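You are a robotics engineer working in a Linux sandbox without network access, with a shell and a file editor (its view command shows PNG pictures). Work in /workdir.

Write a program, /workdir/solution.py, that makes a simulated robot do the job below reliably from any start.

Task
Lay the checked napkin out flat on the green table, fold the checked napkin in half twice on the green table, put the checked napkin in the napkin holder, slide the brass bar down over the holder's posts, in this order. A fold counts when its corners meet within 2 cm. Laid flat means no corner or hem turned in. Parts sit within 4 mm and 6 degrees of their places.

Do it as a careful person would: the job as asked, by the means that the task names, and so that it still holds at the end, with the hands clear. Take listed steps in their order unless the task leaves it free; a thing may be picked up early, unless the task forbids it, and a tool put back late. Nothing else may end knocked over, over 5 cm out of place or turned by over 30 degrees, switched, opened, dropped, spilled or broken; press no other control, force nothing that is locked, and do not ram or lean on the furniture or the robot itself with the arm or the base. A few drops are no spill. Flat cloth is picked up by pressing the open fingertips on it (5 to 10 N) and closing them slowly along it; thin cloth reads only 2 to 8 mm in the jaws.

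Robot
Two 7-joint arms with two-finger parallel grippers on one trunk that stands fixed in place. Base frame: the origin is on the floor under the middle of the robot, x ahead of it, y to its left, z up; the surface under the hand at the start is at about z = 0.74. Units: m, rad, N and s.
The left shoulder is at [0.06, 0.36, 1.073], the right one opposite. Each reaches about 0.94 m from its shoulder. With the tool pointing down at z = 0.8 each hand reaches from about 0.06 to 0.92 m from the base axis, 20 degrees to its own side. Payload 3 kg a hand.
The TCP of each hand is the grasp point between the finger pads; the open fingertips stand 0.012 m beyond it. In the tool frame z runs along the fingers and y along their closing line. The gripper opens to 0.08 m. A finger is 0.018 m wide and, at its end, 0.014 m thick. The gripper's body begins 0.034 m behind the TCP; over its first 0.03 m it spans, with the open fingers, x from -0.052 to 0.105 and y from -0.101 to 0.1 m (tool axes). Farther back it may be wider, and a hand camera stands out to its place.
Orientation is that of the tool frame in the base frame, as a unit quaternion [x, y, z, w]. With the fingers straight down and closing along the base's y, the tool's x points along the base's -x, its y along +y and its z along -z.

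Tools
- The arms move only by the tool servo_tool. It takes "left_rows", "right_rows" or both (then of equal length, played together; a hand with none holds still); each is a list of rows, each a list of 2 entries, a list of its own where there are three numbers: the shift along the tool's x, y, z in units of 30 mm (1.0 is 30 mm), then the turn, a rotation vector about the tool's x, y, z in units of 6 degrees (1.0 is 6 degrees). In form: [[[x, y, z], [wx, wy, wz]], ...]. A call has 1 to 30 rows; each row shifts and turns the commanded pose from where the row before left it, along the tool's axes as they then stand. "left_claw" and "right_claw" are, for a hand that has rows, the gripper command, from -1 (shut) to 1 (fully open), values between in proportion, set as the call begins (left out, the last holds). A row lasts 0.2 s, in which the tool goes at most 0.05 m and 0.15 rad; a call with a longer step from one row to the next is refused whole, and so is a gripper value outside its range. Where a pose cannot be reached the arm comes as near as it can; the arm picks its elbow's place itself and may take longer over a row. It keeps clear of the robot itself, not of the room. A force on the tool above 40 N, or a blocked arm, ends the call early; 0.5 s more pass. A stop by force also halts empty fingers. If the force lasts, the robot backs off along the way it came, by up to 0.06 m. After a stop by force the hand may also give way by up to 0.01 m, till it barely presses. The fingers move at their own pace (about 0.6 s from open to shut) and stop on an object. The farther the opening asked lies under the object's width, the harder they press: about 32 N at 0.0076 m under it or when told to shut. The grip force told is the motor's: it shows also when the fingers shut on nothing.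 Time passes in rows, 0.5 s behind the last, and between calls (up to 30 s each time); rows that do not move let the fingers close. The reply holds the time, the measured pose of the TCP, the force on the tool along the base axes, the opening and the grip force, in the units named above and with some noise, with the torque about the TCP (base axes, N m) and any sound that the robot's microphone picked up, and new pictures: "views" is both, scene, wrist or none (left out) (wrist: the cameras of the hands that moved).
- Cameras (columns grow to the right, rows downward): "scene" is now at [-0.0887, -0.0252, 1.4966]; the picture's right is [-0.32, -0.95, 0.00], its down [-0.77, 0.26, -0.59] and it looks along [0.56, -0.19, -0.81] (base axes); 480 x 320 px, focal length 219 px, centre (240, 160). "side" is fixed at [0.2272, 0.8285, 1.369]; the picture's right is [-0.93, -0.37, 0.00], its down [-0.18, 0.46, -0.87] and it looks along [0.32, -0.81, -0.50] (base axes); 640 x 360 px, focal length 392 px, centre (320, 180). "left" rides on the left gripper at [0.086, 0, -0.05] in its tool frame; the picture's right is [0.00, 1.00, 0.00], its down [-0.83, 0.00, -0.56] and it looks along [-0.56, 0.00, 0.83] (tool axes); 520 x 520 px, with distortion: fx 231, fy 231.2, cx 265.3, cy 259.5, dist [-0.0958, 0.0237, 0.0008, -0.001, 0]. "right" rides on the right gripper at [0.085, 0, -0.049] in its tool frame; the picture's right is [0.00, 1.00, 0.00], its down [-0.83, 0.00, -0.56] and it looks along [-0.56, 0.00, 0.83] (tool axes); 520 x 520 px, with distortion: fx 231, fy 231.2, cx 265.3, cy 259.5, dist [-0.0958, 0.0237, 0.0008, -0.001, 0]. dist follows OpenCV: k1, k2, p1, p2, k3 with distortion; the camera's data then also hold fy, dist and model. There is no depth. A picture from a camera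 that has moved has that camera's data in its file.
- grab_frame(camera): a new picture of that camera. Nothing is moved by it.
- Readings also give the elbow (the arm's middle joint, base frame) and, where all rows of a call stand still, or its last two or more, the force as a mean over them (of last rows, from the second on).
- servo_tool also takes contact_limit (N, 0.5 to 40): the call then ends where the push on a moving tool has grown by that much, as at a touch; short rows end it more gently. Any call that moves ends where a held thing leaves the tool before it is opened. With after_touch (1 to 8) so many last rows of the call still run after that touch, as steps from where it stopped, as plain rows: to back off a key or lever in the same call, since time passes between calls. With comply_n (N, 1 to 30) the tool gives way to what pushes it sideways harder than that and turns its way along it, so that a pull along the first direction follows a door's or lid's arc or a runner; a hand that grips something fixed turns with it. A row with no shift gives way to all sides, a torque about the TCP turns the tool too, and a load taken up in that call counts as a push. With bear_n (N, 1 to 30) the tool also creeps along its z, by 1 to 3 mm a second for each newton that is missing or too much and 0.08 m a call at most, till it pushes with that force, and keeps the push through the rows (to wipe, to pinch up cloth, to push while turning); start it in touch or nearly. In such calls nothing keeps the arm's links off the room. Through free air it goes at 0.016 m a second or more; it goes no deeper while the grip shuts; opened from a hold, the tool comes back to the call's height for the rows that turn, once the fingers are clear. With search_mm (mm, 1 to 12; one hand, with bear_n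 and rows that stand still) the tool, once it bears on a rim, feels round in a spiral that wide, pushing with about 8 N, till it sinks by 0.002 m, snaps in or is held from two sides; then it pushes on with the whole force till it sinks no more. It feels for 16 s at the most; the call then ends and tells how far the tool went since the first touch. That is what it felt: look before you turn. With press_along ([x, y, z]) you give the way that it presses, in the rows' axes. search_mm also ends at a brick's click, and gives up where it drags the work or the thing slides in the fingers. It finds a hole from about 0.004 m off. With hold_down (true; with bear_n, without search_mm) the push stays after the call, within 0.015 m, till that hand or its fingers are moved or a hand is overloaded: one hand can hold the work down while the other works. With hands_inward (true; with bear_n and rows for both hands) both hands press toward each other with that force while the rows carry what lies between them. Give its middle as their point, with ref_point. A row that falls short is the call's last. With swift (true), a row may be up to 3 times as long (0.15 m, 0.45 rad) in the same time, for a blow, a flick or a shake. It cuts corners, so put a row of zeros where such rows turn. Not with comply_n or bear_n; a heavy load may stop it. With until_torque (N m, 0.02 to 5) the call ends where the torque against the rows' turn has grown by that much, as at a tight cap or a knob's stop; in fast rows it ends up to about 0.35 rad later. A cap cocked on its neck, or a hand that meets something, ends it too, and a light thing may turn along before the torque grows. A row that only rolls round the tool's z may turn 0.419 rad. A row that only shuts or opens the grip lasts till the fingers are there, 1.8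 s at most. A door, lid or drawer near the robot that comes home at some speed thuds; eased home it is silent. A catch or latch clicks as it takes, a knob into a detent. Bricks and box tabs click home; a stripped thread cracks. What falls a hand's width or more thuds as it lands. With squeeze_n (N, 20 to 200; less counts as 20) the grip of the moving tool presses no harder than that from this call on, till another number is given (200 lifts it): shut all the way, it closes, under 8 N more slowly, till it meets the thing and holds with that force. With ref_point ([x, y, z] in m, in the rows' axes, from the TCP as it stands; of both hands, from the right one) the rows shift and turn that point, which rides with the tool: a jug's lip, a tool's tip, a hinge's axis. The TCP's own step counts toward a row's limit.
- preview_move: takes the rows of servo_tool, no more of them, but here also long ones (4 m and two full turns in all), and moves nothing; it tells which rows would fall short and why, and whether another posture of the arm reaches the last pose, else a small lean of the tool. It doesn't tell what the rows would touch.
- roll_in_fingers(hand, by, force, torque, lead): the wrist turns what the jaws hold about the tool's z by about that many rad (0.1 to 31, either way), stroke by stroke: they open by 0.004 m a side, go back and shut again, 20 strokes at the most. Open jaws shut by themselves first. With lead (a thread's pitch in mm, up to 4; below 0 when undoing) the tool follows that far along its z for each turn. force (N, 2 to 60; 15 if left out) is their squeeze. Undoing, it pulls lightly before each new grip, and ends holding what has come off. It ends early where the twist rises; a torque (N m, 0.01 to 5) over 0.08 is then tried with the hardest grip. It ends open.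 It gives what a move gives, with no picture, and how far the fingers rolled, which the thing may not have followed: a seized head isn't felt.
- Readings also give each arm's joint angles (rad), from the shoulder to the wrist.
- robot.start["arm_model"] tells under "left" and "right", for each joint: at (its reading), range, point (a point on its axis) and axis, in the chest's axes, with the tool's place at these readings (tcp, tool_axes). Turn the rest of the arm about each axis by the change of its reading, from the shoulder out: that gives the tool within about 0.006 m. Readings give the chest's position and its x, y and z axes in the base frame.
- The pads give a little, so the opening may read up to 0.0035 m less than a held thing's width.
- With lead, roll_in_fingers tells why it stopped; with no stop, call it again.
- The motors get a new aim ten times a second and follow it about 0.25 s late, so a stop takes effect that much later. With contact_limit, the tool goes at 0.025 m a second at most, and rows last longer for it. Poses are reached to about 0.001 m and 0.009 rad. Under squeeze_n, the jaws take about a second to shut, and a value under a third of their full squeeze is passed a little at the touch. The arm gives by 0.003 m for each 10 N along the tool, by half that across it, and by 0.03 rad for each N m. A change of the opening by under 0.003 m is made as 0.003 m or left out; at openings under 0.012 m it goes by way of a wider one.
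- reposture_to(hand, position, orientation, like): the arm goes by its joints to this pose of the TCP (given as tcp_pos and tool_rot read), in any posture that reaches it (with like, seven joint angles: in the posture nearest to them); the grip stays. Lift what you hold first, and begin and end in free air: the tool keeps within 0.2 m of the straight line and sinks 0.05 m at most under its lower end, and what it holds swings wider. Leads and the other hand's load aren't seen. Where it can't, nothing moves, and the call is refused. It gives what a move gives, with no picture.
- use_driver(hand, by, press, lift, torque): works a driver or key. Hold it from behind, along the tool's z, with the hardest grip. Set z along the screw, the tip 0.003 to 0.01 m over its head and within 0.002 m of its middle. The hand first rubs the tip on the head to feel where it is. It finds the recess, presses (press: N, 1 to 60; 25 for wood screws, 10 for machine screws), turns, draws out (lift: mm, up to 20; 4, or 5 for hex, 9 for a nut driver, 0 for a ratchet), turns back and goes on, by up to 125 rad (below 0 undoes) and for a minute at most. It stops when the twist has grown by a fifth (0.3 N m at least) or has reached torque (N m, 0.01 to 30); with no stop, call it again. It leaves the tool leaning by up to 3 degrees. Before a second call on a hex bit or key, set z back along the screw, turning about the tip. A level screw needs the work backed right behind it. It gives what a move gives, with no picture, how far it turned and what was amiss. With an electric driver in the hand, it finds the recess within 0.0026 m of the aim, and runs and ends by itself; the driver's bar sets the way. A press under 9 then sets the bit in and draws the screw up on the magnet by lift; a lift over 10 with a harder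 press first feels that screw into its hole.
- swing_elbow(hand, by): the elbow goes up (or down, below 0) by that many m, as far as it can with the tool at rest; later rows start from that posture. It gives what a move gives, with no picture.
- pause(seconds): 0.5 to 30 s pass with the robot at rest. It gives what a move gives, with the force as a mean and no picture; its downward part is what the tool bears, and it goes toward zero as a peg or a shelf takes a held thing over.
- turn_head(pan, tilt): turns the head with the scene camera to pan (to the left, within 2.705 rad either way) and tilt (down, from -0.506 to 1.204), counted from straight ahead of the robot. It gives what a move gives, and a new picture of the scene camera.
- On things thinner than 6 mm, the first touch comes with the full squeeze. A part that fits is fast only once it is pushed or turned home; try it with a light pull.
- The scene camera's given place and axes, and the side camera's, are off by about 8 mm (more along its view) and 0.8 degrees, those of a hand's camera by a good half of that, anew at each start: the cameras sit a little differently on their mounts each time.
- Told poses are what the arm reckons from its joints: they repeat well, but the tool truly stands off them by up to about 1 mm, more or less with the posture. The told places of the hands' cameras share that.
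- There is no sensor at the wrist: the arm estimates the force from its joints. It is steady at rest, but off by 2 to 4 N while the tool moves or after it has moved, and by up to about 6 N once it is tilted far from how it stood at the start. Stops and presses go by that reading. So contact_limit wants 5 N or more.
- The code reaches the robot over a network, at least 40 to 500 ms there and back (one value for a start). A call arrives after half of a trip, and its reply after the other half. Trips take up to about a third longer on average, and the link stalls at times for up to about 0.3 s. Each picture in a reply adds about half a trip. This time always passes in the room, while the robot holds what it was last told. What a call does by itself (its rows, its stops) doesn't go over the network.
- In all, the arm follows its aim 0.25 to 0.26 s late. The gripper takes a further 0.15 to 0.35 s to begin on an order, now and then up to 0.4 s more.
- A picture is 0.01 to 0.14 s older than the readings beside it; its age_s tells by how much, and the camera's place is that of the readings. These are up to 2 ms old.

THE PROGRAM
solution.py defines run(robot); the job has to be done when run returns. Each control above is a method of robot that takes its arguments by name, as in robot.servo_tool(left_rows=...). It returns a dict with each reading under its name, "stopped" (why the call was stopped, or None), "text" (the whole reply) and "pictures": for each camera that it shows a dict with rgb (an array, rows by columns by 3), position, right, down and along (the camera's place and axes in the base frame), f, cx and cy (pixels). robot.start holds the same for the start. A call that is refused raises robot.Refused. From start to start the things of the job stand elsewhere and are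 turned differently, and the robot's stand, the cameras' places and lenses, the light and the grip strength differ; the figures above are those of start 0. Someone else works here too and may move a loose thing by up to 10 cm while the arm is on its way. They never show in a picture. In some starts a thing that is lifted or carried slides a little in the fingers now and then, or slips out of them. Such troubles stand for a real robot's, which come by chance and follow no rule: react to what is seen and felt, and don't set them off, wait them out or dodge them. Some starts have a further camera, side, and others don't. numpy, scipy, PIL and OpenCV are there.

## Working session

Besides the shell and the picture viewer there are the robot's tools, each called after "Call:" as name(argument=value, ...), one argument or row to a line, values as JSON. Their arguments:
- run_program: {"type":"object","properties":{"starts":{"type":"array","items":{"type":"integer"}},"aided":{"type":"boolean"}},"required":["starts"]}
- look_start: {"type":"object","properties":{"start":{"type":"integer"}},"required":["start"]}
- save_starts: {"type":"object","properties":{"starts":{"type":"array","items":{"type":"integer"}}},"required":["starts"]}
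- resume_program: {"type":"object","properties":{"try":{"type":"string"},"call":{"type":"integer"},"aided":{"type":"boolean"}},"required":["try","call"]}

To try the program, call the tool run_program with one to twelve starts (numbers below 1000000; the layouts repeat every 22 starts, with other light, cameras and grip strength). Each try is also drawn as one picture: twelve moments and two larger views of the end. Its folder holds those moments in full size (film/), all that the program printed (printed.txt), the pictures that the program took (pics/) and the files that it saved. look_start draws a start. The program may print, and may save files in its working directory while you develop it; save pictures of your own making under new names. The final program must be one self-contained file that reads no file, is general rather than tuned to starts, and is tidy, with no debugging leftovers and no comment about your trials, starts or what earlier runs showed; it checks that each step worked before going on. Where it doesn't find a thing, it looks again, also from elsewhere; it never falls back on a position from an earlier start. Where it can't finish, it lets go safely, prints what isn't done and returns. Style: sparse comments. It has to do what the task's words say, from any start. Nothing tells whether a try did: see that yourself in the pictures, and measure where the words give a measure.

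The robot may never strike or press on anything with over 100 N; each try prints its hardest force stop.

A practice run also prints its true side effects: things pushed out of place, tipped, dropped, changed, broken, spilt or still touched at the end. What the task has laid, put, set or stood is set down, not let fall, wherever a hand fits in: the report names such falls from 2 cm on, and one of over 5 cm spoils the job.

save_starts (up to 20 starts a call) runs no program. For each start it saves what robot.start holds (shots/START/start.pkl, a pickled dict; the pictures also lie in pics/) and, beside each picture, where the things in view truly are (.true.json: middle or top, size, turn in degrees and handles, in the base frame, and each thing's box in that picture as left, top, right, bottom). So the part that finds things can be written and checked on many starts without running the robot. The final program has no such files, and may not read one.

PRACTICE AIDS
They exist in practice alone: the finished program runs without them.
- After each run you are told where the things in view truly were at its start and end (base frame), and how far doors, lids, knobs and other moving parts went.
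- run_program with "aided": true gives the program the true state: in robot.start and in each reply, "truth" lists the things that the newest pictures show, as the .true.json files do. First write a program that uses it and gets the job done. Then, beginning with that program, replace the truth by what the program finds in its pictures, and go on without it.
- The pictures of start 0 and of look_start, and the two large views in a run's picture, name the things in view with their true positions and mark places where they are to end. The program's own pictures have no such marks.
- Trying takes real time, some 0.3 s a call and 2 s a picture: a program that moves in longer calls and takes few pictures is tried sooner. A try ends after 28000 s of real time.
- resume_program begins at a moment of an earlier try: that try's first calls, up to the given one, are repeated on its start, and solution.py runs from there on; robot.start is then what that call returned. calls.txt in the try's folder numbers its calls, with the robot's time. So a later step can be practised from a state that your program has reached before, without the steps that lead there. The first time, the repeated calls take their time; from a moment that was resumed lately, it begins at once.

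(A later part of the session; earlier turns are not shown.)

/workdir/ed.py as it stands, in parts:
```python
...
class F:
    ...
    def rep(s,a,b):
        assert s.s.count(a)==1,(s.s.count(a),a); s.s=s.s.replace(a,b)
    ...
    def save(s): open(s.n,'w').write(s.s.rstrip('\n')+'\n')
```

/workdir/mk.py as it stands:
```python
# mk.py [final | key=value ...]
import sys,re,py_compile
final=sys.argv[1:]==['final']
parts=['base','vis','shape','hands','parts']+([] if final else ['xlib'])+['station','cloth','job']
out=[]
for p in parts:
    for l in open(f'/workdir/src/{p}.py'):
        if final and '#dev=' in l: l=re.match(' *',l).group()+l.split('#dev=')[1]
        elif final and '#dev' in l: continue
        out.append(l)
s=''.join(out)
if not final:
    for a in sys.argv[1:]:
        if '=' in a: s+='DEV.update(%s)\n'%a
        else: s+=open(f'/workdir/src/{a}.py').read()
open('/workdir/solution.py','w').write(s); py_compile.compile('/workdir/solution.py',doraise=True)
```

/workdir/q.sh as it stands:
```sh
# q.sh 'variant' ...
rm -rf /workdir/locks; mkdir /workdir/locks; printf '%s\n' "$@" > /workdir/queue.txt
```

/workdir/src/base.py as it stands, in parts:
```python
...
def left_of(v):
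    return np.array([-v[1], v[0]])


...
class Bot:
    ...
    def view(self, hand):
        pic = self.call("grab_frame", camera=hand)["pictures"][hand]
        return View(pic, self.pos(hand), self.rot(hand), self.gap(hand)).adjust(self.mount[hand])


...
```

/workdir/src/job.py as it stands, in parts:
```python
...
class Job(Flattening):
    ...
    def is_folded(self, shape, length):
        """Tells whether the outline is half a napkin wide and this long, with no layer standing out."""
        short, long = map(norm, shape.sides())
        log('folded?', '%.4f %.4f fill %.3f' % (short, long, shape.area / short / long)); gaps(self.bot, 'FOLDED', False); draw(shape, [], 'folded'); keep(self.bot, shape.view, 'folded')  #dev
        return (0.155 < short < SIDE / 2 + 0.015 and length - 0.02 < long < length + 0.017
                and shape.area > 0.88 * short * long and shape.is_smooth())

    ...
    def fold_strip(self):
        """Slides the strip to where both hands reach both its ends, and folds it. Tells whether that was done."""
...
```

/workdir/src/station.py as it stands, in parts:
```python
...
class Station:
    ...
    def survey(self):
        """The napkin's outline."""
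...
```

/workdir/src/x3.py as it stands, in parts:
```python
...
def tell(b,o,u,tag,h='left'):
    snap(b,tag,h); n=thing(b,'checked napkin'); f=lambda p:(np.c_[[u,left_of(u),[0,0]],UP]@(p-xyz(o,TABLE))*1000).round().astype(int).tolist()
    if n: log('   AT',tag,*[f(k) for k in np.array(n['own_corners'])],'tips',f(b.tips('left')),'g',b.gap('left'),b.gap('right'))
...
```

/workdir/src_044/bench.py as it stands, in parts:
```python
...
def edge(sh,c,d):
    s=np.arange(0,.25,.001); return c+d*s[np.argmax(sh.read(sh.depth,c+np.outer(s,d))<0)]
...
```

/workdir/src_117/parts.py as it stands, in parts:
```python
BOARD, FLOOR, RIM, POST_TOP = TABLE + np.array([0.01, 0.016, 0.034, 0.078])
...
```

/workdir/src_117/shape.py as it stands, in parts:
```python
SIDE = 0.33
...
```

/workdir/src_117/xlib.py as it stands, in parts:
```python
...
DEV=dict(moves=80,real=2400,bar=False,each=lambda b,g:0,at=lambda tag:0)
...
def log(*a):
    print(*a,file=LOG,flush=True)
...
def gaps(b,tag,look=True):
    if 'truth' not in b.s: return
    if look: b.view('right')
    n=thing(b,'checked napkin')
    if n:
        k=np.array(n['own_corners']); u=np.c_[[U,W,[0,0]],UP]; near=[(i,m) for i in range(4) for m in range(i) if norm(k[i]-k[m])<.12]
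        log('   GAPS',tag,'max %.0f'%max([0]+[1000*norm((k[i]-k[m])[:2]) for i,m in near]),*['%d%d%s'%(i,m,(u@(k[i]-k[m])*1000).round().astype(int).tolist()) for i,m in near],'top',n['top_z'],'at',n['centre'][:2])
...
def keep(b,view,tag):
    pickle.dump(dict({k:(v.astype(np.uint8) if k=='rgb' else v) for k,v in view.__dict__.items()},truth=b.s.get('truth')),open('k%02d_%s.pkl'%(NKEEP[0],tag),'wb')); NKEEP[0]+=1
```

```bash
cd /workdir/src && cat job.py
```

```text
# How far inside the edge the outer and the inner finger stand: at the strip's end, and at the crease of the second fold.
END, OVERHANG = (0.003, 0.052), 0.032


class Job(Flattening):
    def __init__(self, robot):
        super().__init__(robot)
        self.done = 0

    def midline_grips(self, shape):
        """Grips near both ends of the line that halves the napkin across the track."""
        corners, ends = self.corners(shape), []
        for near, far, sense in zip(corners[:2], corners[:1:-1], (-1, 1)):
            along = unit(far - near)
            inward = sense * left_of(along)
            a, b = (shape.inside(p + 0.035 * inward, way, 0) for p, way in ((near, along), (far, -along)))
            middle, count = shape.halfway(a, b)
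            log('   halfway %.1f count %.2f len %.3f' % ((middle - (a + b) / 2) @ along * 1000, count, norm(b - a)))  #dev
            middle = middle if abs(count - SIDE / CHECK) < 0.8 else (a + b) / 2
            ends.append(shape.inside(middle - 0.02 * inward, inward, 0) + 0.035 * inward)
        grips = self.double_grip(ends)
        draw(shape, [], 'mid', ends)  #dev
        return grips if self.reachable(grips) else None

    def fold_along_middle(self, grips):
        """Pinches the napkin up along its middle, so that its halves hang together, and lays them down."""
        if not self.pinch(grips, gaps=(0.045,), force=14):
            return False
        way = ((0, 0.19), (0.03, 0.155), (0.09, 0.11), (0.17, 0.06), (0.22, 0.035), (0.25, 0.022), (0.27, 0.013))
        up = grips["left"][0], 0.19, heading(self.chord())
        stations = self.first_fitting([[up] + [(self.track(top - s, 0.04), z, ACROSS) for s, z in way] for top in (0.42, 0.4, 0.38, 0.35)])
        self.carry(stations[:2], 0.03)
        self.bot.call("pause", seconds=1)
        self.lay(self.abreast(stations[2:]), 0.02)
        self.napkin = stations[-1][0] + self.chord() / 2 + 0.07 * U
        self.let_go(HANDS, 0.04)
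        self.released, self.trailing = [], U
        return True

    def is_folded(self, shape, length):
        """Tells whether the outline is half a napkin wide and this long, with no layer standing out."""
        short, long = map(norm, shape.sides())
        log('folded?', '%.4f %.4f fill %.3f' % (short, long, shape.area / short / long)); gaps(self.bot, 'FOLDED', False); draw(shape, [], 'folded'); keep(self.bot, shape.view, 'folded')  #dev
        return (0.155 < short < SIDE / 2 + 0.015 and length - 0.02 < long < length + 0.017
                and shape.area > 0.88 * short * long and shape.is_smooth())

    def shove(self, hand, shape, crease, goal, turn):
        """Slides the folded napkin's middle to the goal and turns it, with the fingertips in line with its crease."""
        middle = shape.box().mean(0)
        self.go(self.alone(hand))
        rot = tool(either_way(hand, (middle + goal) / 2, crease + turn / 2) - turn / 2)
        self.stroke({hand: (middle, rot)}, 0.08, goal - middle, turn)
        self.napkin = goal

    def end_grips(self, shape):
        """Grips across the strip's near end, a place on that end before each, and the direction along the strip."""
        left, right = self.corners(shape)[:2]
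        across = unit(right - left)
        along = left_of(across)
        edge = [shape.inside(p, along, 0) for p in (left + 0.022 * across, right - 0.016 * across)]
        grips = self.double_grip([p + np.mean(END) * along for p in edge], slide=np.ptp(END) / 2 * along)
        draw(shape, [], 'end', edge)  #dev
        return self.reachable(grips) and (grips, edge, along)

    def fold_over(self, shape, grips, edge, along):
        """Pushes the strip's near end against the inner fingers, so that both layers rise in one loop, and lays it on the far end."""
        if not self.pinch(grips, np.arange(np.ptp(END), 0.012, -0.012), 20, along):
            return False
        bot, across = self.bot, heading(self.chord())
        chord = np.mean([shape.inside(p + SIDE * along, -along, 0) - p for p in edge], 0) + 0.004 * left_of(along)
        along, half, held = unit(chord), norm(chord) / 2, END[1]
        top, end = half - held - 0.015, 2 * half - held + 0.002
        way = ((held + 0.045, 0.05), (half - 0.02, top), (half + 0.02, top), (end - 0.035, 0.05), (end, 0.012))
        self.lay(self.abreast([(edge[0] + s * along, z, across) for s, z in way]), 0.02)
        self.napkin = np.mean(edge, 0) + 0.75 * chord
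        self.let_go(HANDS, 0.03)
        gaps(bot, 'loose')  #dev
        tilt = tipped(2 * along)
        grips = {hand: (bot.tips(hand)[:2] - 0.03 * along, tilt * bot.rot(hand)) for hand in HANDS}
        bot.move(self.over(grips, 0.04), **claws(grips, 0.004))
        bot.move(self.over(grips, 0.02, 0.012), step=0.012)
        self.smooth(grips, along, 6)
        return True

    def fold_strip(self):
        """Slides the strip to where both hands reach both its ends, and folds it. Tells whether that was done."""
        bearing = heading(self.in_holder(0.113, -0.125) - SHOULDER["left"]) - 3.5
        place, axis = SHOULDER["left"] + 0.87 * towards(bearing), bearing + 85
        for _ in range(7):
            shape = self.survey()
            if not self.is_folded(shape, SIDE):
                break
            crease = heading(shape.sides()[1])
            turn = wrap(axis - crease - 45, 180) + 45
            log('   off', 1000 * (shape.box().mean(0) - place), turn)  #dev
            grips = abs(turn) < 4 and norm(shape.box().mean(0) - place) < 0.016 and self.end_grips(shape)
            if not grips:
                self.shove("right", shape, crease, place, turn)
                self.trailing = -W
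            elif self.fold_over(shape, *grips):
                return True
        return False

    def fold_twice(self):
        self.done = 0
        grips = self.flatten(self.midline_grips)
        self.done = 1
        return self.fold_along_middle(grips) and self.fold_strip()

    def stow(self, facing):
        """Slides the napkin, whose last fold faces this way, out over the table's left end and takes it from there."""
        self.find_holder()
        for _ in range(10):
            shape = self.survey()
            if not self.is_folded(shape, SIDE / 2):
                return False
            self.done = 2
            middle, facing = shape.box().mean(0), facing + wrap(heading(shape.sides()[1]) - facing, 90)
            (x, y), turn = self.holder_xy(middle), float(np.clip(wrap(90 - facing), -90, 90))
            if y < -0.06 or abs(turn) > 8:
                goal = self.in_holder(0.25, 0 if x > 0.22 else min(y, -0.28))
                self.shove("right" if y < 0.06 else "left", shape, facing + 90, goal, turn)
                facing += turn
                continue
            edge = np.array([self.in_holder(0.225, 0)[0], table_edge(shape.view, self.in_holder(0.26, 0.17), Y)[1]])
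            depth = norm(shape.inside(middle + SIDE / 4 * towards(facing), -towards(facing), 0) - middle)
            log('   end %.4f depth %.4f turn %.1f' % (edge[1], depth, turn))  #dev
            self.shove("left", shape, facing + 90, edge + (OVERHANG - depth) * Y, turn)
            if self.clamp(edge) and self.bring():
                return self.lies_in_holder()
        return False

    def clamp(self, edge):
        """Grips the fold that stands out over this place on the table's left end, with one finger above it and one below."""
        bot, rot = self.bot, tool(0, -80 * Y)
        p = xyz(edge + 0.005 * Y, TABLE + 0.004) - rot.apply(0.012 * UP)
        way = [(p + xyz(s * Y, z), tool(0, -lean * Y)) for s, z, lean in ((0.02, 0.16, 40), (0.06, 0.06, 80), (0.045, 0, 80))]
        bot.move({"left": way}, **claws(["left"], 0.08))
        DEV['at']('before')  #dev
        if bot.move({"left": (p, rot)}, step=0.008, contact_limit=8):
            for opening in (0.05, 0.025, 0):
                bot.jaws(["left"], opening)
        DEV['at']('shut')  #dev
        st(bot, 'clamped')  #dev
        if not 0.0008 < bot.gap("left") < 0.02:
            bot.jaws(["left"], 0.08)
            bot.move({"left": way[::-1]}, step=0.02)
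            return False
        way = [(p + xyz(-s * Y, z), tool(0, -lean * Y)) for s, z, lean in ((0, 0.02, 70), (0.01, 0.06, 45), (0.04, 0.125, 15), (0.11, 0.19, 0))]
        bot.move({"left": way}, step=0.015, turn=5)
        return self.holds(["left"])

    def bring(self):
        """Draws what hangs from the left hand in over the holder's far wall, which combs its layers straight, and lays it down."""
        bot, ahead, way = self.bot, towards(self.holder[1] + 90), []
        for x, z, lean in ((0.2, 0.165, 0), (0.17, 0.138, 0), (0.08, 0.135, 0), (0.05, 0.11, 8), (0.01, 0.075, 18), (-0.035, 0.035, 27), (-0.06, 0.014, 30)):
            rot = tool(self.holder[1] - 180, -lean * ahead)
            way.append((tip_at(self.in_holder(x, 0), FLOOR + z, rot), rot))
        bot.move({"left": way[0]}, step=0.025)
        DEV['at']('hang')  #dev
        self.napkin = bot.pos("left")[:2]
        if not self.holds(["left"]):
            return False
        self.lay({"left": way[1:]}, 0.015)
        DEV['at']('laid')  #dev
        bot.jaws(["left"], 0.016)
        bot.shift(["left"], xyz(0.012 * ahead, 0.002), xyz(0.03 * ahead, 0.016), xyz(0.04 * ahead, 0.07), step=0.008)
        DEV['at']('free')  #dev
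        self.napkin = self.in_holder(0, 0)
        return True

    def lies_in_holder(self):
        """Tells whether the napkin's checks form a smooth square between the holder's walls."""
        self.look_again()
        shape = Outline(self.look(self.holder[0], 0.32), self.holder[0], FLOOR + 0.006, (0.4, 0.4))
        keep(self.bot, shape.view, 'in'); corners(self.bot); gaps(self.bot, 'STOWED', False); draw(shape, [], 'in')  #dev
        if not shape.found:
            return False
        short, long = map(norm, shape.sides())
        farthest = max(abs(self.holder_xy(xy)).max() for xy in shape.line)
        log('in? %.3f %.3f %.3f' % (short, long, farthest))  #dev
        return short > 0.147 and long < 0.18 and farthest < INSIDE + 0.004 and shape.is_smooth()

    def bar_in_hand(self, view, expected):
        """The pose of the bar's top face in the tool's axes, measured near the expected one; None if it isn't there."""
        p, rot = self.bot.pos("right"), self.bot.rot("right")
        pose = self.bot.gap("right") > 0.02 and find_held_bar(view, p + rot.apply(expected[0]), rot * expected[1])
        keep(self.bot, view, 'held'); pose and log('   INHAND', 1000 * (rot.inv().apply(pose[0] - p) - expected[0]), (expected[1].inv() * rot.inv() * pose[1]).as_rotvec(degrees=True), miss(self.bot, 'brass bar', (pose[0], heading(pose[1].apply([1, 0, 0])))), self.bot.gap('right'))  #dev
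        return pose and (rot.inv().apply(pose[0] - p), rot.inv() * pose[1])

    def draw_bar_back(self, shift):
        """Slides the bar away from the holder, with the fingertips on its top."""
        bot, (top, angle) = self.bot, self.bar
        rot = tool(either_way("right", top, angle))
        bot.move(self.arcs({"right": (tip_at(top, top[2] + 0.015, rot), rot)}), **claws(["right"], 0.06))
        if not bot.shift(["right"], -0.022 * UP, step=0.005, contact_limit=6):
            bot.shift(["right"], 0 * UP, 0 * UP, shift, step=0.004, bear_n=12)
        st(bot, 'bar drawn')  #dev
        bot.shift(["right"], 0.05 * UP)

    def take_bar(self):
        """Grasps the bar so that the hand's camera sees one of its holes, and gives its pose in the hand, or None."""
        bot, (top, angle) = self.bot, self.bar
        rot = tool(angle, -16 * towards(angle))
        p = tip_at(top[:2] - 0.028 * towards(angle), top[2] - 0.012, rot)
        bot.move(self.arcs({"right": (p + 0.025 * UP, rot)}), **claws(["right"], 0.042))
        bot.move({"right": (p, rot)}, step=0.005, contact_limit=8)
        held = None
        if norm(bot.pos("right") - p) < 0.005:
            bot.jaws(["right"], 0)
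            held = rot.inv().apply(top - bot.pos("right")), rot.inv() * level(angle)
            post_in_hole = norm(top[:2] - POST * towards(angle) - self.in_holder(0, -POST)) < 0.01
            held = held if post_in_hole else self.bar_in_hand(bot.view("right"), held)
        st(bot, 'bar taken')  #dev
        return held

    def bar_to(self, held, xy, z, angle):
        """The hand's pose that puts the top face of the held bar there."""
        rot = level(angle) * held[1].inv()
        return xyz(xy, z) - rot.apply(held[0]), rot

    def thread_bar(self, taken):
        """Slides the held bar down over the posts, or else puts it back where it lay."""
        bot, above, (home, angle) = self.bot, POST_TOP + 0.024, self.bar
        stations = [(home, above + 0.025, angle), (self.holder[0], above + 0.025, self.holder[1])]
        if self.holder_xy(home)[0] < -0.12 and abs(angle - self.holder[1]) < 25:
            low = ((-0.05, SEATED + 0.012), (-0.035, above + 0.004), (0, above + 0.004))
            stations = [(home, SEATED + 0.012, angle)] + [(self.in_holder(x, 0), z, self.holder[1]) for x, z in low]
        way = [self.bar_to(taken, *station) for station in stations]
        bot.move({"right": way}, step=0.025, turn=4)
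        for x, y in ((0, 0), (0, 0), (0, 0.002), (0, -0.002), (0.002, 0), (-0.002, 0)):
            view = bot.view("right")
            held = self.bar_in_hand(view, taken)
            pos, rot, agrees = HOLDER.fit(view, self.holder[0], level(self.holder[1]), LYING)
            log('   holder %.2f' % agrees.mean(), miss(bot, 'napkin holder', (pos, heading(rot.apply([1, 0, 0])))))  #dev
            if not held or agrees.mean() < 0.3:
                break
            self.holder = pos, heading(rot.apply([1, 0, 0]))
            hover, seat = (self.bar_to(held, self.in_holder(x, y), z, self.holder[1]) for z in (above, SEATED - 0.002))
            if not bot.move({"right": hover}, step=0.005, turn=2, contact_limit=9):
                continue
            log('   hover', x, y, bar_off(bot))  #dev
            bot.move({"right": seat}, step=0.005, contact_limit=9)
            st(bot, 'bar down')  #dev
            if bot.pos("right")[2] < seat[0][2] + 0.01 or bot.gap("right") < 0.02:
                return
            bot.move({"right": (hover[0] + 0.02 * UP, None)}, step=0.01)
        if bot.gap("right") > 0.02:
            bot.move({"right": way[::-1]}, step=0.02, turn=4)
            bot.move({"right": self.bar_to(taken, home, home[2] - 0.003, angle)}, step=0.005, contact_limit=8)

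    def seat_bar(self):
        for _ in range(12):
            self.find_holder()
            self.find_bar()
            (x, y), z = self.holder_xy(self.bar[0]), self.bar[0][2]
            if abs(x) < 0.006 and abs(y) < 0.008 and z < SEATED + 0.008 and abs(self.bar[1] - self.holder[1]) < 2.5:
                return
            if z < RIM and 0.113 < abs(x) < 0.156:
                self.draw_bar_back(xyz(self.in_holder(0.165 * np.sign(x), y) - self.bar[0][:2], 0))
                continue
            held = self.take_bar()
            if held:
                self.thread_bar(held)
            self.let_go(["right"], 0.042)
        raise Failed("the bar did not go over the posts")

    def work(self):
        self.find_layout()
        while not DEV['bar'] and not (self.fold_twice() and self.stow(heading(-U))):  #dev=while not (self.fold_twice() and self.stow(heading(-U))):
            if self.moves_left <= 0:
                raise Failed("the folds did not hold")
            self.moves_left -= 1
            self.look_again()
        self.done = 3
        self.seat_bar()
        self.done = 4

    def withdraw(self):
        """Sets down whatever the hands hold and takes them clear."""
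        bot = self.bot
        for hand in HANDS:
            if 0.0008 < bot.gap(hand) < 0.03:
                bot.move({hand: (xyz(bot.pos(hand), TABLE + 0.016), None)}, step=0.005, contact_limit=8)
                self.let_go([hand], 0.05)
        bot.move({hand: (xyz(bot.pos(hand), max(bot.pos(hand)[2], TABLE + 0.2)), None) for hand in HANDS})


STEPS = ("laying the napkin flat", "folding it twice", "putting it in the holder", "sliding the bar over the posts")


def run(robot):
    job = Job(robot)
    try:
        job.work()
    except (Failed, robot.Refused) as trouble:
        print(f"Stopped: {trouble}. Not done: {', '.join(STEPS[job.done:])}.")
    job.withdraw()
    log('END', job.done, 'real %.0f' % (time.time() - T0), 't %.0f' % job.bot.s['t'])  #dev
```

```bash
cd /workdir && sed -i '1i NEAR=(.293,-.381); MOUNT=(-.003,0,-.007,0,-.003,.004)' src/x3.py && sed -n '/def snap/,$p' src/xlib.py | head -30; grep -n "def variant\|def snap" -A8 src/*.py | head -40; ls runs | tail -14; grep -n "LAYOUT\|MOUNT\|K call 23\|K call 24\|touch\|shut\|GAPS" runs/118_start10/log.txt | sed -n 1,80p | cut -c1-220
```

```text
src/x2.py:2:def variant():
src/x2.py-3-    q=open('/workdir/queue.txt').read().strip().split('\n')
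src/x2.py-4-    for i,l in enumerate(q):
src/x2.py-5-        try: os.close(os.open('/workdir/locks/%d'%i,os.O_CREAT|os.O_EXCL))
src/x2.py-6-        except FileExistsError: continue
src/x2.py-7-        log('=== VARIANT',l); return l
src/x2.py-8-    return q[-1]
src/x2.py-9-NS=[0]
src/x2.py:10:def snap(b,tag,h='left'):
src/x2.py-11-    v=b.view(h); cv2.imwrite('s%02d_%s.png'%(NS[0],tag),v.rgb.astype(np.uint8)[100:460,80:440,::-1]); NS[0]+=1
src/x2.py-12-def run(robot):
src/x2.py-13-    j=Job(robot); j.holder=(np.array([.441,-.019,RIM]),90); j.bar=(np.array([.277,-.019,.764]),90); j.front=.2; j.near=np.array([.293,-.351])
src/x2.py-14-    j.bot.mount['right']=np.array([.004,.001,-.003,-.002,.004,-.009]); j.napkin=np.array([.5,-.364])
src/x2.py-15-    exec(variant(),globals(),dict(j=j,b=j.bot))
src/x2.py-16-def teller(b,o,u,z=TABLE):
src/x2.py-17-    def at(tag,pic=None):
src/x2.py-18-        snap(b,tag,pic or 'left'); n=thing(b,'checked napkin'); f=lambda p:(np.c_[[u,left_of(u),[0,0]],UP]@(p-xyz(o,z))*1000).round().astype(int).tolist()
116_start2
117_start2
118_start0
118_start1
118_start10
118_start11
118_start2
118_start3
118_start4
118_start5
118_start6
118_start7
118_start8
118_start9
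9:MOUNT [-0.003  0.    -0.007 -0.    -0.003  0.004]
15:LAYOUT 0.24854611003629368 [ 0.293 -0.381]
16:     K call 24 real 67 [[0.719, -0.656, 0.741], [0.673, -0.779, 0.757], [0.659, -0.769, 0.754], [0.512, -0.626, 0.741]] 0.28 top 0.799
23:touch2 [0.] t54 | r [ 0.529 -0.665  0.753] Fz11.4 g0.06 0.3
24:shut t60 | r [ 0.529 -0.665  0.753] Fz9.9 g0.003 4.1
34:touch0 [3.] t84 | r [ 0.534 -0.415  0.754] Fz11.8 g0.06 0.1
35:shut t86 | r [ 0.534 -0.415  0.754] Fz5.9 g0.0021 33.3
45:touch6 [-1.] t114 | r [ 0.51  -0.338  0.753] Fz6.1 g0.06 0.0
46:shut t120 | r [ 0.511 -0.338  0.753] Fz12.4 g0.0024 4.6
52:touch4 [0. 2.] t148 | l [ 0.444 -0.369  0.756] Fz9.9 g0.06 0.0 | r [ 0.616 -0.618  0.756] Fz11.8 g0.06 0.1
53:shut t154 | l [ 0.444 -0.37   0.756] Fz9.4 g0.0027 5.4 | r [ 0.617 -0.618  0.756] Fz11.4 g0.003 5.0
62:touch2 [1.] t190 | r [ 0.577 -0.508  0.754] Fz10.8 g0.06 0.0
63:shut t196 | r [ 0.577 -0.506  0.754] Fz8.5 g0.0021 12.3
70:touch3 [-12.   1.] t220 | l [ 0.511 -0.315  0.755] Fz11.5 g0.045 0.1 | r [ 0.614 -0.567  0.756] Fz10.3 g0.045 0.1
71:shut t222 | l [ 0.512 -0.316  0.755] Fz11.2 g0.0024 33.3 | r [ 0.615 -0.567  0.756] Fz9.9 g0.0021 32.0
80:touch5 [  5. -24.] t256 | l [ 0.412 -0.347  0.755] Fz9.9 g0.0042 0.1 | r [ 0.52  -0.565  0.755] Fz8.5 g0.0036 0.0
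86:touch4 [1. 2.] t283 | l [ 0.527 -0.304  0.756] Fz10.3 g0.0447 0.0 | r [ 0.63  -0.581  0.756] Fz11.1 g0.045 0.1
87:shut t288 | l [ 0.527 -0.304  0.756] Fz9.7 g0.0021 7.1 | r [ 0.631 -0.581  0.756] Fz9.8 g0.0018 24.6
95:touch1 [-1.] t319 | r [ 0.675 -0.384  0.754] Fz8.1 g0.0795 0.0
101:touch6 [0.] t339 | r [ 0.465 -0.477  0.756] Fz0.8 g0.0795 0.0
107:touch5 [-0. -1.] t359 | l [ 0.458 -0.317  0.755] Fz10.2 g0.045 0.1 | r [ 0.585 -0.582  0.756] Fz13.3 g0.0447 0.7
108:shut t361 | l [ 0.459 -0.318  0.755] Fz9.8 g0.0021 26.7 | r [ 0.585 -0.583  0.756] Fz8.7 g0.0018 33.0
117:touch4 [ 6. -4.] t397 | l [ 0.419 -0.367  0.756] Fz8.2 g0.0036 0.0 | r [ 0.531 -0.57   0.755] Fz10.3 g0.003 0.0
125:touch3 [-1. -1.] t417 | l [ 0.475 -0.333  0.755] Fz11.9 g0.0447 0.1 | r [ 0.604 -0.569  0.755] Fz14.2 g0.0447 0.2
126:shut t419 | l [ 0.475 -0.334  0.755] Fz9.1 g0.0018 33.5 | r [ 0.605 -0.57   0.755] Fz11.8 g0.0018 33.0
131:   GAPS FOLDED max 5 21[-5, -2, 0] 30[-3, -2, -1] top 0.757 at [0.569, -0.42]
134:touch3 [-1.] t449 | r [ 0.567 -0.419  0.754] Fz9.9 g0.0798 0.2
136:     K call 238 real 860 [[0.75, -0.105, 0.742], [0.485, -0.307, 0.742], [0.486, -0.312, 0.742], [0.75, -0.108, 0.741]] 0.51 top 0.754
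138:   GAPS FOLDED max 5 21[-2, 5, 0] 30[-2, 3, -1] top 0.754 at [0.662, -0.268]
141:touch4 [ 12. -20.] t471 | l [ 0.517 -0.312  0.755] Fz18.3 g0.0489 0.1 | r [ 0.589 -0.413  0.755] Fz19.8 g0.0486 0.0
142:shut t480 | l [ 0.534 -0.301  0.756] Fz17.2 g0.0036 11.1 | r [ 0.607 -0.402  0.755] Fz14.8 g0.0096 27.7
145:   GAPS loose max 117 10[-40, 29, 13] 21[-73, 92, -10] 30[-1, 2, -2] 31[39, -27, -15] top 0.781 at [0.73, -0.225]
147:touch6 [ 32. -38.] t500 | l [ 0.708 -0.173  0.763] Fz1.1 g0.0048 0.0 | r [ 0.778 -0.277  0.756] Fz6.0 g0.0039 0.0
154:   GAPS FOLDED max 15 10[6, 14, 12] 30[-1, 2, -1] 31[-7, -12, -13] top 0.772 at [0.734, -0.223]
156:touch4 [-7.] t528 | r [ 0.736 -0.22   0.755] Fz9.8 g0.0798 0.3
161:   GAPS FOLDED max 14 10[-13, 5, 12] 30[-1, -2, -1] 31[12, -7, -13] top 0.772 at [0.728, 0.002]
166:LAYOUT 0.24854611003629368 [ 0.293 -0.358]
172:touch2 [4.] t564 | r [ 0.71  -0.069  0.755] Fz10.8 g0.0597 0.1
173:shut t569 | r [ 0.71  -0.068  0.755] Fz12.3 g0.0033 4.0
179:touch1 [-3.] t594 | r [ 0.466 -0.411  0.754] Fz9.9 g0.06 0.2
180:shut t600 | r [ 0.465 -0.411  0.755] Fz12.2 g0.0114 29.8
187:touch6 [20.  2.] t625 | l [ 0.419 -0.345  0.755] Fz10.9 g0.06 0.2 | r [ 0.586 -0.486  0.756] Fz12.6 g0.0594 0.0
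188:shut t631 | l [ 0.421 -0.345  0.755] Fz13.3 g0.0039 7.4 | r [ 0.586 -0.487  0.756] Fz10.2 g0.0036 9.3
197:touch3 [-1.  1.] t666 | l [ 0.551 -0.251  0.756] Fz9.9 g0.045 0.1 | r [ 0.617 -0.43   0.755] Fz11.8 g0.0447 0.7
198:shut t668 | l [ 0.551 -0.252  0.756] Fz9.5 g0.0021 32.9 | r [ 0.617 -0.43   0.755] Fz10.5 g0.0018 32.5
207:touch3 [ 8. -6.] t702 | l [ 0.432 -0.315  0.755] Fz8.2 g0.0033 0.0 | r [ 0.507 -0.494  0.755] Fz9.5 g0.0039 0.0
211:touch2 [0.] t717 | r [ 0.657 -0.292  0.754] Fz9.8 g0.0801 0.0
220:touch2 [-3.] t732 | r [ 0.752 -0.393  0.754] Fz9.8 g0.06 0.4
221:shut t734 | r [ 0.753 -0.393  0.754] Fz9.6 g0.0018 33.0
227:touch4 [-5. -6.] t763 | l [ 0.466 -0.339  0.756] Fz10.5 g0.06 0.0 | r [ 0.603 -0.614  0.756] Fz12.4 g0.06 0.1
228:shut t768 | l [ 0.465 -0.34   0.756] Fz10.2 g0.0039 6.2 | r [ 0.603 -0.615  0.756] Fz11.4 g0.0057 6.7
241:touch6 [19.] t807 | r [ 0.878 -0.48   0.756] Fz11.4 g0.06 0.3
242:shut t809 | r [ 0.878 -0.481  0.756] Fz10.0 g0.0036 33.1
248:touch6 [13. 10.] t841 | l [ 0.495 -0.345  0.756] Fz10.6 g0.0597 0.1 | r [ 0.589 -0.615  0.756] Fz13.0 g0.06 0.0
249:shut t847 | l [ 0.496 -0.345  0.756] Fz12.5 g0.003 6.3 | r [ 0.589 -0.617  0.756] Fz11.5 g0.0051 4.0
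265:touch3 [9.] t882 | r [ 0.806 -0.561  0.754] Fz9.8 g0.0597 0.7
266:shut t888 | r [ 0.806 -0.56   0.754] Fz9.3 g0.0027 4.4
272:touch2 [0.] t915 | r [ 0.575 -0.393  0.754] Fz10.6 g0.06 0.1
273:shut t918 | r [ 0.576 -0.394  0.754] Fz15.9 g0.0024 33.5
279:touch4 [-4. -1.] t944 | l [ 0.494 -0.258  0.756] Fz9.9 g0.045 0.6 | r [ 0.657 -0.497  0.756] Fz11.7 g0.0447 0.0
280:shut t946 | l [ 0.494 -0.258  0.756] Fz8.3 g0.0024 32.3 | r [ 0.658 -0.497  0.755] Fz10.9 g0.0021 32.9
302:touch4 [5. 2.] t990 | l [ 0.561 -0.285  0.756] Fz9.1 g0.0033 0.0 | r [ 0.665 -0.508  0.755] Fz9.2 g0.0051 0.8
308:touch3 [ 2. -1.] t1012 | l [ 0.407 -0.359  0.755] Fz10.6 g0.045 0.1 | r [ 0.539 -0.56   0.755] Fz11.9 g0.045 0.3
309:shut t1015 | l [ 0.406 -0.361  0.755] Fz9.7 g0.0021 32.8 | r [ 0.54  -0.56   0.755] Fz10.1 g0.0075 20.4
318:touch4 [-1. -2.] t1050 | l [ 0.432 -0.339  0.755] Fz8.3 g0.0033 0.1 | r [ 0.532 -0.558  0.756] Fz10.0 g0.003 0.0
323:touch2 [-0.] t1067 | r [ 0.702 -0.382  0.754] Fz8.8 g0.0801 0.1
329:touch4 [-0. -2.] t1086 | l [ 0.623 -0.25   0.756] Fz11.1 g0.045 0.1 | r [ 0.758 -0.517  0.756] Fz11.7 g0.045 0.2
330:shut t1089 | l [ 0.624 -0.25   0.756] Fz9.8 g0.0021 25.9 | r [ 0.759 -0.518  0.755] Fz10.9 g0.0018 29.1
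338:touch3 [-13.] t1122 | r [ 0.673 -0.358  0.753] Fz9.0 g0.0798 0.0
344:touch3 [-0.  0.] t1137 | l [ 0.437 -0.295  0.755] Fz9.8 g0.045 0.0 | r [ 0.548 -0.526  0.756] Fz10.6 g0.045 0.3
345:shut t1140 | l [ 0.437 -0.295  0.755] Fz9.3 g0.0018 32.9 | r [ 0.548 -0.527  0.755] Fz10.4 g0.0015 27.3
```

```bash
cd /workdir && python3 mk.py x2 x3 guard && sh q.sh 'pl(j,END,20,0,back=False)' 'pl(j,END,20,3,back=False)' 'pl(j,(.008,.057),20,0,back=False)' 'pl(j,(.008,.057),20,3,back=False)' 'pl(j,(.012,.061),14,0,back=False)'
```

```text
(no output)
```

Call:
resume_program(
  try="118_start10",
  call=238,
  aided=true,
)

```text
start 10: the program ran to its end; ended at 466 s after 21 calls; force stops 1, the hardest at 40 N; side effects: check napkin is still touched; picture: runs/119_start10/film.png
truly, at the start (base frame, m): checked napkin middle [0.623, -0.721, 0.76], its own corners [[0.719, -0.656, 0.741], [0.673, -0.779, 0.757], [0.659, -0.769, 0.754], [0.512, -0.626, 0.741]], 28% lying open; green table top [0.646, -0.3, 0.74], turned -90.0 degrees; napkin holder top [0.492, -0.02, 0.756], turned -90.0 degrees; brass bar middle [0.316, 0.005, 0.757], turned -76.0 degrees; napkin holder middle [0.492, -0.02, 0.784], turned -90.0 degrees; slim maple board middle [0.455, -0.02, 0.745], turned -90.0 degrees
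truly, at the end (base frame, m): checked napkin middle [0.59, -0.408, 0.754], its own corners [[0.73, -0.521, 0.742], [0.569, -0.232, 0.741], [0.557, -0.232, 0.742], [0.726, -0.521, 0.741]], 38% lying open; green table top [0.646, -0.3, 0.74], turned -90.0 degrees; napkin holder top [0.505, -0.012, 0.756], turned -84.0 degrees; brass bar middle [0.316, 0.005, 0.757], turned -76.0 degrees; slim maple board middle [0.455, -0.02, 0.745], turned -90.0 degrees; napkin holder middle [0.505, -0.012, 0.784], turned -84.0 degrees
```

Call:
resume_program(
  try="118_start10",
  call=238,
  aided=true,
)

```text
start 10: the program ran to its end; ended at 471 s after 29 calls; force stops 0; side effects: check napkin is still touched; picture: runs/120_start10/film.png
truly, at the start (base frame, m): checked napkin middle [0.623, -0.721, 0.76], its own corners [[0.719, -0.656, 0.741], [0.673, -0.779, 0.757], [0.659, -0.769, 0.754], [0.512, -0.626, 0.741]], 28% lying open; green table top [0.646, -0.3, 0.74], turned -90.0 degrees; napkin holder top [0.492, -0.02, 0.756], turned -90.0 degrees; brass bar middle [0.316, 0.005, 0.757], turned -76.0 degrees; napkin holder middle [0.492, -0.02, 0.784], turned -90.0 degrees; slim maple board middle [0.455, -0.02, 0.745], turned -90.0 degrees
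truly, at the end (base frame, m): checked napkin middle [0.588, -0.409, 0.754], its own corners [[0.73, -0.52, 0.742], [0.562, -0.235, 0.741], [0.555, -0.234, 0.742], [0.725, -0.519, 0.741]], 37% lying open; green table top [0.646, -0.3, 0.74], turned -90.0 degrees; napkin holder top [0.505, -0.012, 0.756], turned -84.0 degrees; brass bar middle [0.316, 0.005, 0.757], turned -76.0 degrees; slim maple board middle [0.455, -0.02, 0.745], turned -90.0 degrees; napkin holder middle [0.505, -0.012, 0.784], turned -84.0 degrees
```

Call:
resume_program(
  try="118_start10",
  call=238,
  aided=true,
)

```text
start 10: the program ran to its end; ended at 465 s after 21 calls; force stops 0; side effects: check napkin is still touched; picture: runs/121_start10/film.png
truly, at the start (base frame, m): checked napkin middle [0.623, -0.721, 0.76], its own corners [[0.719, -0.656, 0.741], [0.673, -0.779, 0.757], [0.659, -0.769, 0.754], [0.512, -0.626, 0.741]], 28% lying open; green table top [0.646, -0.3, 0.74], turned -90.0 degrees; napkin holder top [0.492, -0.02, 0.756], turned -90.0 degrees; brass bar middle [0.316, 0.005, 0.757], turned -76.0 degrees; napkin holder middle [0.492, -0.02, 0.784], turned -90.0 degrees; slim maple board middle [0.455, -0.02, 0.745], turned -90.0 degrees
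truly, at the end (base frame, m): checked napkin middle [0.586, -0.411, 0.752], its own corners [[0.728, -0.521, 0.741], [0.562, -0.236, 0.741], [0.555, -0.236, 0.742], [0.724, -0.519, 0.741]], 39% lying open; green table top [0.646, -0.3, 0.74], turned -90.0 degrees; napkin holder top [0.505, -0.012, 0.756], turned -84.0 degrees; brass bar middle [0.316, 0.005, 0.757], turned -76.0 degrees; slim maple board middle [0.455, -0.02, 0.745], turned -90.0 degrees; napkin holder middle [0.505, -0.012, 0.784], turned -84.0 degrees
```

Call:
resume_program(
  try="118_start10",
  call=238,
  aided=true,
)

```text
start 10: the program ran to its end; ended at 470 s after 26 calls; force stops 0; side effects: check napkin is still touched; picture: runs/122_start10/film.png
truly, at the start (base frame, m): checked napkin middle [0.623, -0.721, 0.76], its own corners [[0.719, -0.656, 0.741], [0.673, -0.779, 0.757], [0.659, -0.769, 0.754], [0.512, -0.626, 0.741]], 28% lying open; green table top [0.646, -0.3, 0.74], turned -90.0 degrees; napkin holder top [0.492, -0.02, 0.756], turned -90.0 degrees; brass bar middle [0.316, 0.005, 0.757], turned -76.0 degrees; napkin holder middle [0.492, -0.02, 0.784], turned -90.0 degrees; slim maple board middle [0.455, -0.02, 0.745], turned -90.0 degrees
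truly, at the end (base frame, m): checked napkin middle [0.59, -0.408, 0.752], its own corners [[0.735, -0.517, 0.742], [0.566, -0.233, 0.741], [0.559, -0.232, 0.742], [0.73, -0.516, 0.741]], 41% lying open; green table top [0.646, -0.3, 0.74], turned -90.0 degrees; napkin holder top [0.505, -0.012, 0.756], turned -84.0 degrees; brass bar middle [0.316, 0.005, 0.757], turned -76.0 degrees; slim maple board middle [0.455, -0.02, 0.745], turned -90.0 degrees; napkin holder middle [0.505, -0.012, 0.784], turned -84.0 degrees
```

Call:
resume_program(
  try="118_start10",
  call=238,
  aided=true,
)

```text
start 10: the program ran to its end; ended at 466 s after 22 calls; force stops 0; side effects: check napkin is still touched; picture: runs/123_start10/film.png
truly, at the start (base frame, m): checked napkin middle [0.623, -0.721, 0.76], its own corners [[0.719, -0.656, 0.741], [0.673, -0.779, 0.757], [0.659, -0.769, 0.754], [0.512, -0.626, 0.741]], 28% lying open; green table top [0.646, -0.3, 0.74], turned -90.0 degrees; napkin holder top [0.492, -0.02, 0.756], turned -90.0 degrees; brass bar middle [0.316, 0.005, 0.757], turned -76.0 degrees; napkin holder middle [0.492, -0.02, 0.784], turned -90.0 degrees; slim maple board middle [0.455, -0.02, 0.745], turned -90.0 degrees
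truly, at the end (base frame, m): checked napkin middle [0.587, -0.409, 0.754], its own corners [[0.724, -0.524, 0.742], [0.563, -0.237, 0.741], [0.557, -0.237, 0.742], [0.72, -0.52, 0.741]], 37% lying open; green table top [0.646, -0.3, 0.74], turned -90.0 degrees; napkin holder top [0.505, -0.012, 0.756], turned -84.0 degrees; brass bar middle [0.316, 0.005, 0.757], turned -76.0 degrees; slim maple board middle [0.455, -0.02, 0.745], turned -90.0 degrees; napkin holder middle [0.505, -0.012, 0.784], turned -84.0 degrees
```

```bash
cd /workdir; for r in 119 120 121 122 123; do grep -h "VARIANT\|AT \|touch\|shut\|lift\|CRASH\|Error\|!!" runs/${r}_start10/log.txt | cut -c1-200; done
```

```text
=== VARIANT pl(j,END,20,0,back=False)
   AT pl (0.003, 0.052) 20 0
   AT s [169, -317, 2] [163, 17, 2] [159, 19, 2] [167, -315, 1] tips [344, 591, 256] g 0.0798 0.0798
touch4 [26. -8.] [0. 0.] t455 | l [ 0.439 -0.319  0.755] Fz17.9 g0.0489 0.1 | r [ 0.595 -0.585  0.756] Fz19.1 g0.0489 0.1
touch0 [ 32. -13.] [] t456 | l [ 0.442 -0.319  0.755] Fz17.2 g0.0366 0.0 | r [ 0.6   -0.584  0.756] Fz17.8 g0.036 0.6
touch0 [ 34. -19.] [] t459 | l [ 0.449 -0.316  0.755] Fz17.8 g0.0243 0.1 | r [ 0.606 -0.58   0.756] Fz15.4 g0.024 0.0
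touch0 [ 32. -10.] [] t461 | l [ 0.454 -0.313  0.755] Fz18.8 g0.0111 1.1 | r [ 0.611 -0.578  0.756] Fz15.5 g0.0123 1.2
shut t463 | l [ 0.457 -0.311  0.756] Fz18.6 g0.0024 33.2 | r [ 0.615 -0.575  0.756] Fz15.5 g0.0039 33.4
lift t464 | l [ 0.476 -0.297  0.772] Fz-1.5 g0.0024 33.1 | r [ 0.631 -0.563  0.777] Fz-2.1 g0.0039 33.1
   AT up [179, -318, 2] [183, 13, 1] [173, 19, 2] [176, -316, 1] tips [80, -1, 36] g 0.0024 0.0039
=== VARIANT pl(j,END,20,3,back=False)
   AT pl (0.003, 0.052) 20 3
   AT s [171, -316, 2] [163, 18, 2] [158, 20, 2] [169, -314, 1] tips [340, 594, 256] g 0.0798 0.0798
touch6 [27. -8.] [ 0. -2.] t458 | l [ 0.44  -0.319  0.755] Fz19.7 g0.0489 0.0 | r [ 0.595 -0.585  0.756] Fz18.6 g0.0489 0.0
touch2 [ 32. -13.] [1. 0.] t461 | l [ 0.442 -0.318  0.755] Fz21.0 g0.0366 0.0 | r [ 0.6   -0.584  0.756] Fz19.1 g0.036 0.3
touch1 [ 37. -16.] [0. 0.] t463 | l [ 0.448 -0.316  0.755] Fz20.0 g0.024 0.1 | r [ 0.605 -0.581  0.756] Fz18.3 g0.0249 0.0
touch2 [ 42. -19.] [1. 0.] t467 | l [ 0.455 -0.313  0.755] Fz19.7 g0.0123 0.1 | r [ 0.611 -0.579  0.756] Fz20.2 g0.0129 2.6
shut t468 | l [ 0.458 -0.311  0.755] Fz21.1 g0.0045 33.1 | r [ 0.615 -0.576  0.756] Fz19.7 g0.0039 32.9
lift t470 | l [ 0.476 -0.297  0.771] Fz-0.1 g0.0042 32.8 | r [ 0.631 -0.563  0.776] Fz-1.6 g0.0039 32.7
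   AT up [182, -316, 2] [175, 15, 1] [169, 19, 2] [178, -312, 1] tips [80, 0, 34] g 0.0042 0.0039
=== VARIANT pl(j,(.008,.057),20,0,back=False)
   AT pl (0.008, 0.057) 20 0
   AT s [170, -316, 2] [162, 18, 2] [157, 19, 2] [167, -315, 1] tips [340, 593, 256] g 0.0798 0.0798
touch4 [ 5. -8.] [0. 0.] t455 | l [ 0.445 -0.316  0.756] Fz17.7 g0.0489 0.1 | r [ 0.599 -0.584  0.756] Fz20.5 g0.0489 0.0
touch0 [  7. -10.] [] t457 | l [ 0.449 -0.315  0.756] Fz17.3 g0.036 0.0 | r [ 0.604 -0.582  0.756] Fz18.4 g0.0357 0.0
touch0 [  7. -12.] [] t459 | l [ 0.452 -0.313  0.756] Fz16.5 g0.0249 0.1 | r [ 0.609 -0.58   0.756] Fz19.7 g0.0249 0.0
touch0 [ 4. -6.] [] t460 | l [ 0.458 -0.31   0.756] Fz17.0 g0.0141 3.2 | r [ 0.614 -0.577  0.756] Fz18.6 g0.0132 1.3
shut t462 | l [ 0.462 -0.308  0.756] Fz16.7 g0.0054 4.0 | r [ 0.618 -0.575  0.756] Fz18.2 g0.0042 5.4
lift t464 | l [ 0.481 -0.294  0.774] Fz-1.1 g0.0021 33.3 | r [ 0.634 -0.562  0.777] Fz-1.9 g0.0021 33.1
   AT up [178, -316, 1] [174, 14, 1] [168, 17, 2] [176, -312, 1] tips [85, 0, 37] g 0.0021 0.0021
=== VARIANT pl(j,(.008,.057),20,3,back=False)
   AT pl (0.008, 0.057) 20 3
   AT s [170, -316, 2] [163, 18, 2] [158, 20, 2] [167, -314, 1] tips [341, 593, 256] g 0.0798 0.0798
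touch4 [ 5. -6.] [0. 0.] t455 | l [ 0.445 -0.316  0.756] Fz18.1 g0.0489 0.0 | r [ 0.599 -0.583  0.756] Fz18.3 g0.0489 0.1
touch2 [ 3. -7.] [0. 0.] t459 | l [ 0.447 -0.315  0.756] Fz19.1 g0.0357 0.0 | r [ 0.605 -0.582  0.756] Fz20.5 g0.0357 0.0
touch2 [ 6. -9.] [0. 0.] t462 | l [ 0.453 -0.313  0.756] Fz19.8 g0.0249 0.1 | r [ 0.61  -0.579  0.756] Fz20.1 g0.0252 0.1
touch1 [  6. -12.] [0. 0.] t465 | l [ 0.457 -0.31   0.756] Fz19.5 g0.0141 4.1 | r [ 0.615 -0.576  0.756] Fz19.1 g0.0129 2.6
shut t467 | l [ 0.462 -0.308  0.756] Fz20.0 g0.006 6.5 | r [ 0.619 -0.575  0.756] Fz19.8 g0.0021 32.6
lift t469 | l [ 0.481 -0.294  0.772] Fz-0.4 g0.0021 33.1 | r [ 0.636 -0.562  0.776] Fz-0.4 g0.0021 33.4
   AT up [186, -316, 2] [179, 15, 1] [174, 19, 2] [182, -313, 1] tips [85, 0, 35] g 0.0021 0.0021
=== VARIANT pl(j,(.012,.061),14,0,back=False)
   AT pl (0.012, 0.061) 14 0
   AT s [170, -316, 2] [162, 18, 2] [157, 19, 2] [167, -315, 1] tips [340, 593, 256] g 0.0798 0.0798
touch5 [ 2. -2.] [0. 0.] t456 | l [ 0.448 -0.313  0.756] Fz12.6 g0.0489 0.0 | r [ 0.603 -0.581  0.756] Fz13.8 g0.0489 0.1
touch0 [ 2. -5.] [] t458 | l [ 0.451 -0.312  0.756] Fz12.9 g0.0357 0.1 | r [ 0.609 -0.579  0.756] Fz12.5 g0.0357 0.2
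touch0 [ 1. -4.] [] t460 | l [ 0.458 -0.309  0.756] Fz12.8 g0.0255 0.0 | r [ 0.614 -0.576  0.756] Fz12.3 g0.0234 2.3
touch0 [-2. -4.] [] t461 | l [ 0.462 -0.307  0.756] Fz12.8 g0.0126 1.2 | r [ 0.619 -0.574  0.756] Fz11.7 g0.0135 1.5
shut t463 | l [ 0.466 -0.304  0.756] Fz13.1 g0.0021 32.8 | r [ 0.622 -0.571  0.756] Fz12.3 g0.0042 3.3
lift t465 | l [ 0.484 -0.291  0.777] Fz0.3 g0.0021 33.2 | r [ 0.639 -0.56   0.78 ] Fz-0.4 g0.0021 33.0
   AT up [173, -317, 2] [174, 12, 1] [169, 15, 2] [172, -311, 1] tips [89, 0, 40] g 0.0021 0.0021
```

```bash
cd /workdir && sed -n '232,275p' runs/118_start10/calls.txt | cut -c1-110
```

```text
232 420.8 s servo_tool
233 420.9 s preview_move
234 425.4 s servo_tool
235 427.1 s pause
236 432.3 s servo_tool
237 433.7 s servo_tool
238 435.3 s servo_tool
239 439.9 s servo_tool
240 440.1 s grab_frame
241 442.6 s servo_tool
242 443.8 s servo_tool
243 444.7 s servo_tool
244 446.0 s servo_tool
245 446.8 s servo_tool
246 447.7 s servo_tool
247 448.6 s servo_tool
248 452.6 s servo_tool
249 453.9 s servo_tool
250 458.6 s servo_tool
251 458.7 s grab_frame
252 459.1 s preview_move
253 463.7 s servo_tool
254 465.0 s servo_tool
255 465.9 s servo_tool
256 467.3 s servo_tool
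257 468.4 s servo_tool
258 469.4 s servo_tool
259 470.3 s servo_tool
260 471.2 s servo_tool
261 472.7 s servo_tool
262 475.0 s servo_tool
263 476.4 s servo_tool
264 477.9 s servo_tool
265 478.7 s servo_tool
266 479.6 s servo_tool
267 480.5 s servo_tool
268 481.9 s servo_tool
269 486.2 s servo_tool
270 487.5 s servo_tool
271 488.9 s servo_tool
272 489.1 s grab_frame
273 490.6 s servo_tool
274 491.8 s servo_tool
275 492.9 s servo_tool
```

```bash
cd /workdir && cat >> src/x3.py <<'EOF'
def f2(j,span,force,bal,backoff=.03,bias=.014):
    global END
    END=span; DEV.update(bal=bal,force2=force,backoff=backoff,bias=bias); b=j.bot; j.napkin=np.array([.57,-.42]); j.holder=(np.array([.505,-.012,RIM]),96)
    fo=j.fold_over
    def each(b,g):
        pass
    def fold(shape,grips,edge,along):
        tell(b,edge[0],along,'s','right')
        def at(tag):
            tell(b,edge[0],along,tag)
            if tag=='up': keep(b,b.view('left'),'up'); log('EDGE',edge,along)
        DEV['at']=at
        r=fo(shape,grips,edge,along); DEV['at']=lambda t:0
        j.is_folded(j.survey(),SIDE/2); tell(b,edge[0],along,'end','right'); return True
    j.fold_over=fold; j.fold_strip()
EOF
python3 - <<'EOF'
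from ed import F
f=F('job')
f.rep('''-0.012), 20, along):
            return False
''','''-0.012), DEV.get('force2', 20), along):
            return False
        DEV['at']('up')  #dev
''')
f.rep("0) + 0.004 * left_of(along)","0) + DEV.get('bias', 0.014) * left_of(along)")
f.rep("[:2] - 0.03 * along, tilt","[:2] - DEV.get('backoff', 0.03) * along, tilt")
f.rep("        gaps(bot, 'loose')  #dev\n","        gaps(bot, 'loose'); DEV['at']('loose')  #dev\n")
f.save()
EOF
cat ed.py; python3 mk.py x2 x3 guard && sh q.sh 'f2(j,END,20,3)' 'f2(j,(.008,.055),20,3,.036)' 'f2(j,(.008,.055),14,0,.036)'
```

```text
import re
class F:
    def __init__(s,n): s.n='/workdir/src/%s.py'%n; s.s=open(s.n).read()
    def sub(s,name,new,ind='    '):
        a=s.s.index('\n'+ind+'def %s('%name)+1; m=re.search(r'\n(%sdef |def |class )'%ind,s.s[a+5:]); b=a+5+m.start()+1 if m else len(s.s)
        top=m and not s.s[b:].startswith(' ')
        s.s=s.s[:a]+new.strip('\n')+(('\n\n\n' if top else '\n\n') if new.strip() else '\n' if top and ind else '')+s.s[b:]
    def rep(s,a,b):
        assert s.s.count(a)==1,(s.s.count(a),a); s.s=s.s.replace(a,b)
    def add(s,new): s.s=s.s.rstrip('\n')+'\n\n'+new.strip('\n')+'\n'
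    def save(s): open(s.n,'w').write(s.s.rstrip('\n')+'\n')
```

Call:
resume_program(
  try="118_start10",
  call=238,
  aided=true,
)

```text
start 10: the program ran to its end; ended at 514 s after 55 calls; force stops 0; side effects: none; picture: runs/124_start10/film.png
truly, at the start (base frame, m): checked napkin middle [0.623, -0.721, 0.76], its own corners [[0.719, -0.656, 0.741], [0.673, -0.779, 0.757], [0.659, -0.769, 0.754], [0.512, -0.626, 0.741]], 28% lying open; green table top [0.646, -0.3, 0.74], turned -90.0 degrees; napkin holder top [0.492, -0.02, 0.756], turned -90.0 degrees; brass bar middle [0.316, 0.005, 0.757], turned -76.0 degrees; napkin holder middle [0.492, -0.02, 0.784], turned -90.0 degrees; slim maple board middle [0.455, -0.02, 0.745], turned -90.0 degrees
truly, at the end (base frame, m): checked napkin middle [0.755, -0.186, 0.742], its own corners [[0.77, -0.075, 0.741], [0.776, -0.076, 0.753], [0.768, -0.086, 0.745], [0.766, -0.078, 0.741]], 27% lying open; green table top [0.646, -0.3, 0.74], turned -90.0 degrees; napkin holder top [0.505, -0.012, 0.756], turned -84.0 degrees; brass bar middle [0.316, 0.005, 0.757], turned -76.0 degrees; napkin holder middle [0.505, -0.012, 0.784], turned -84.0 degrees
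```

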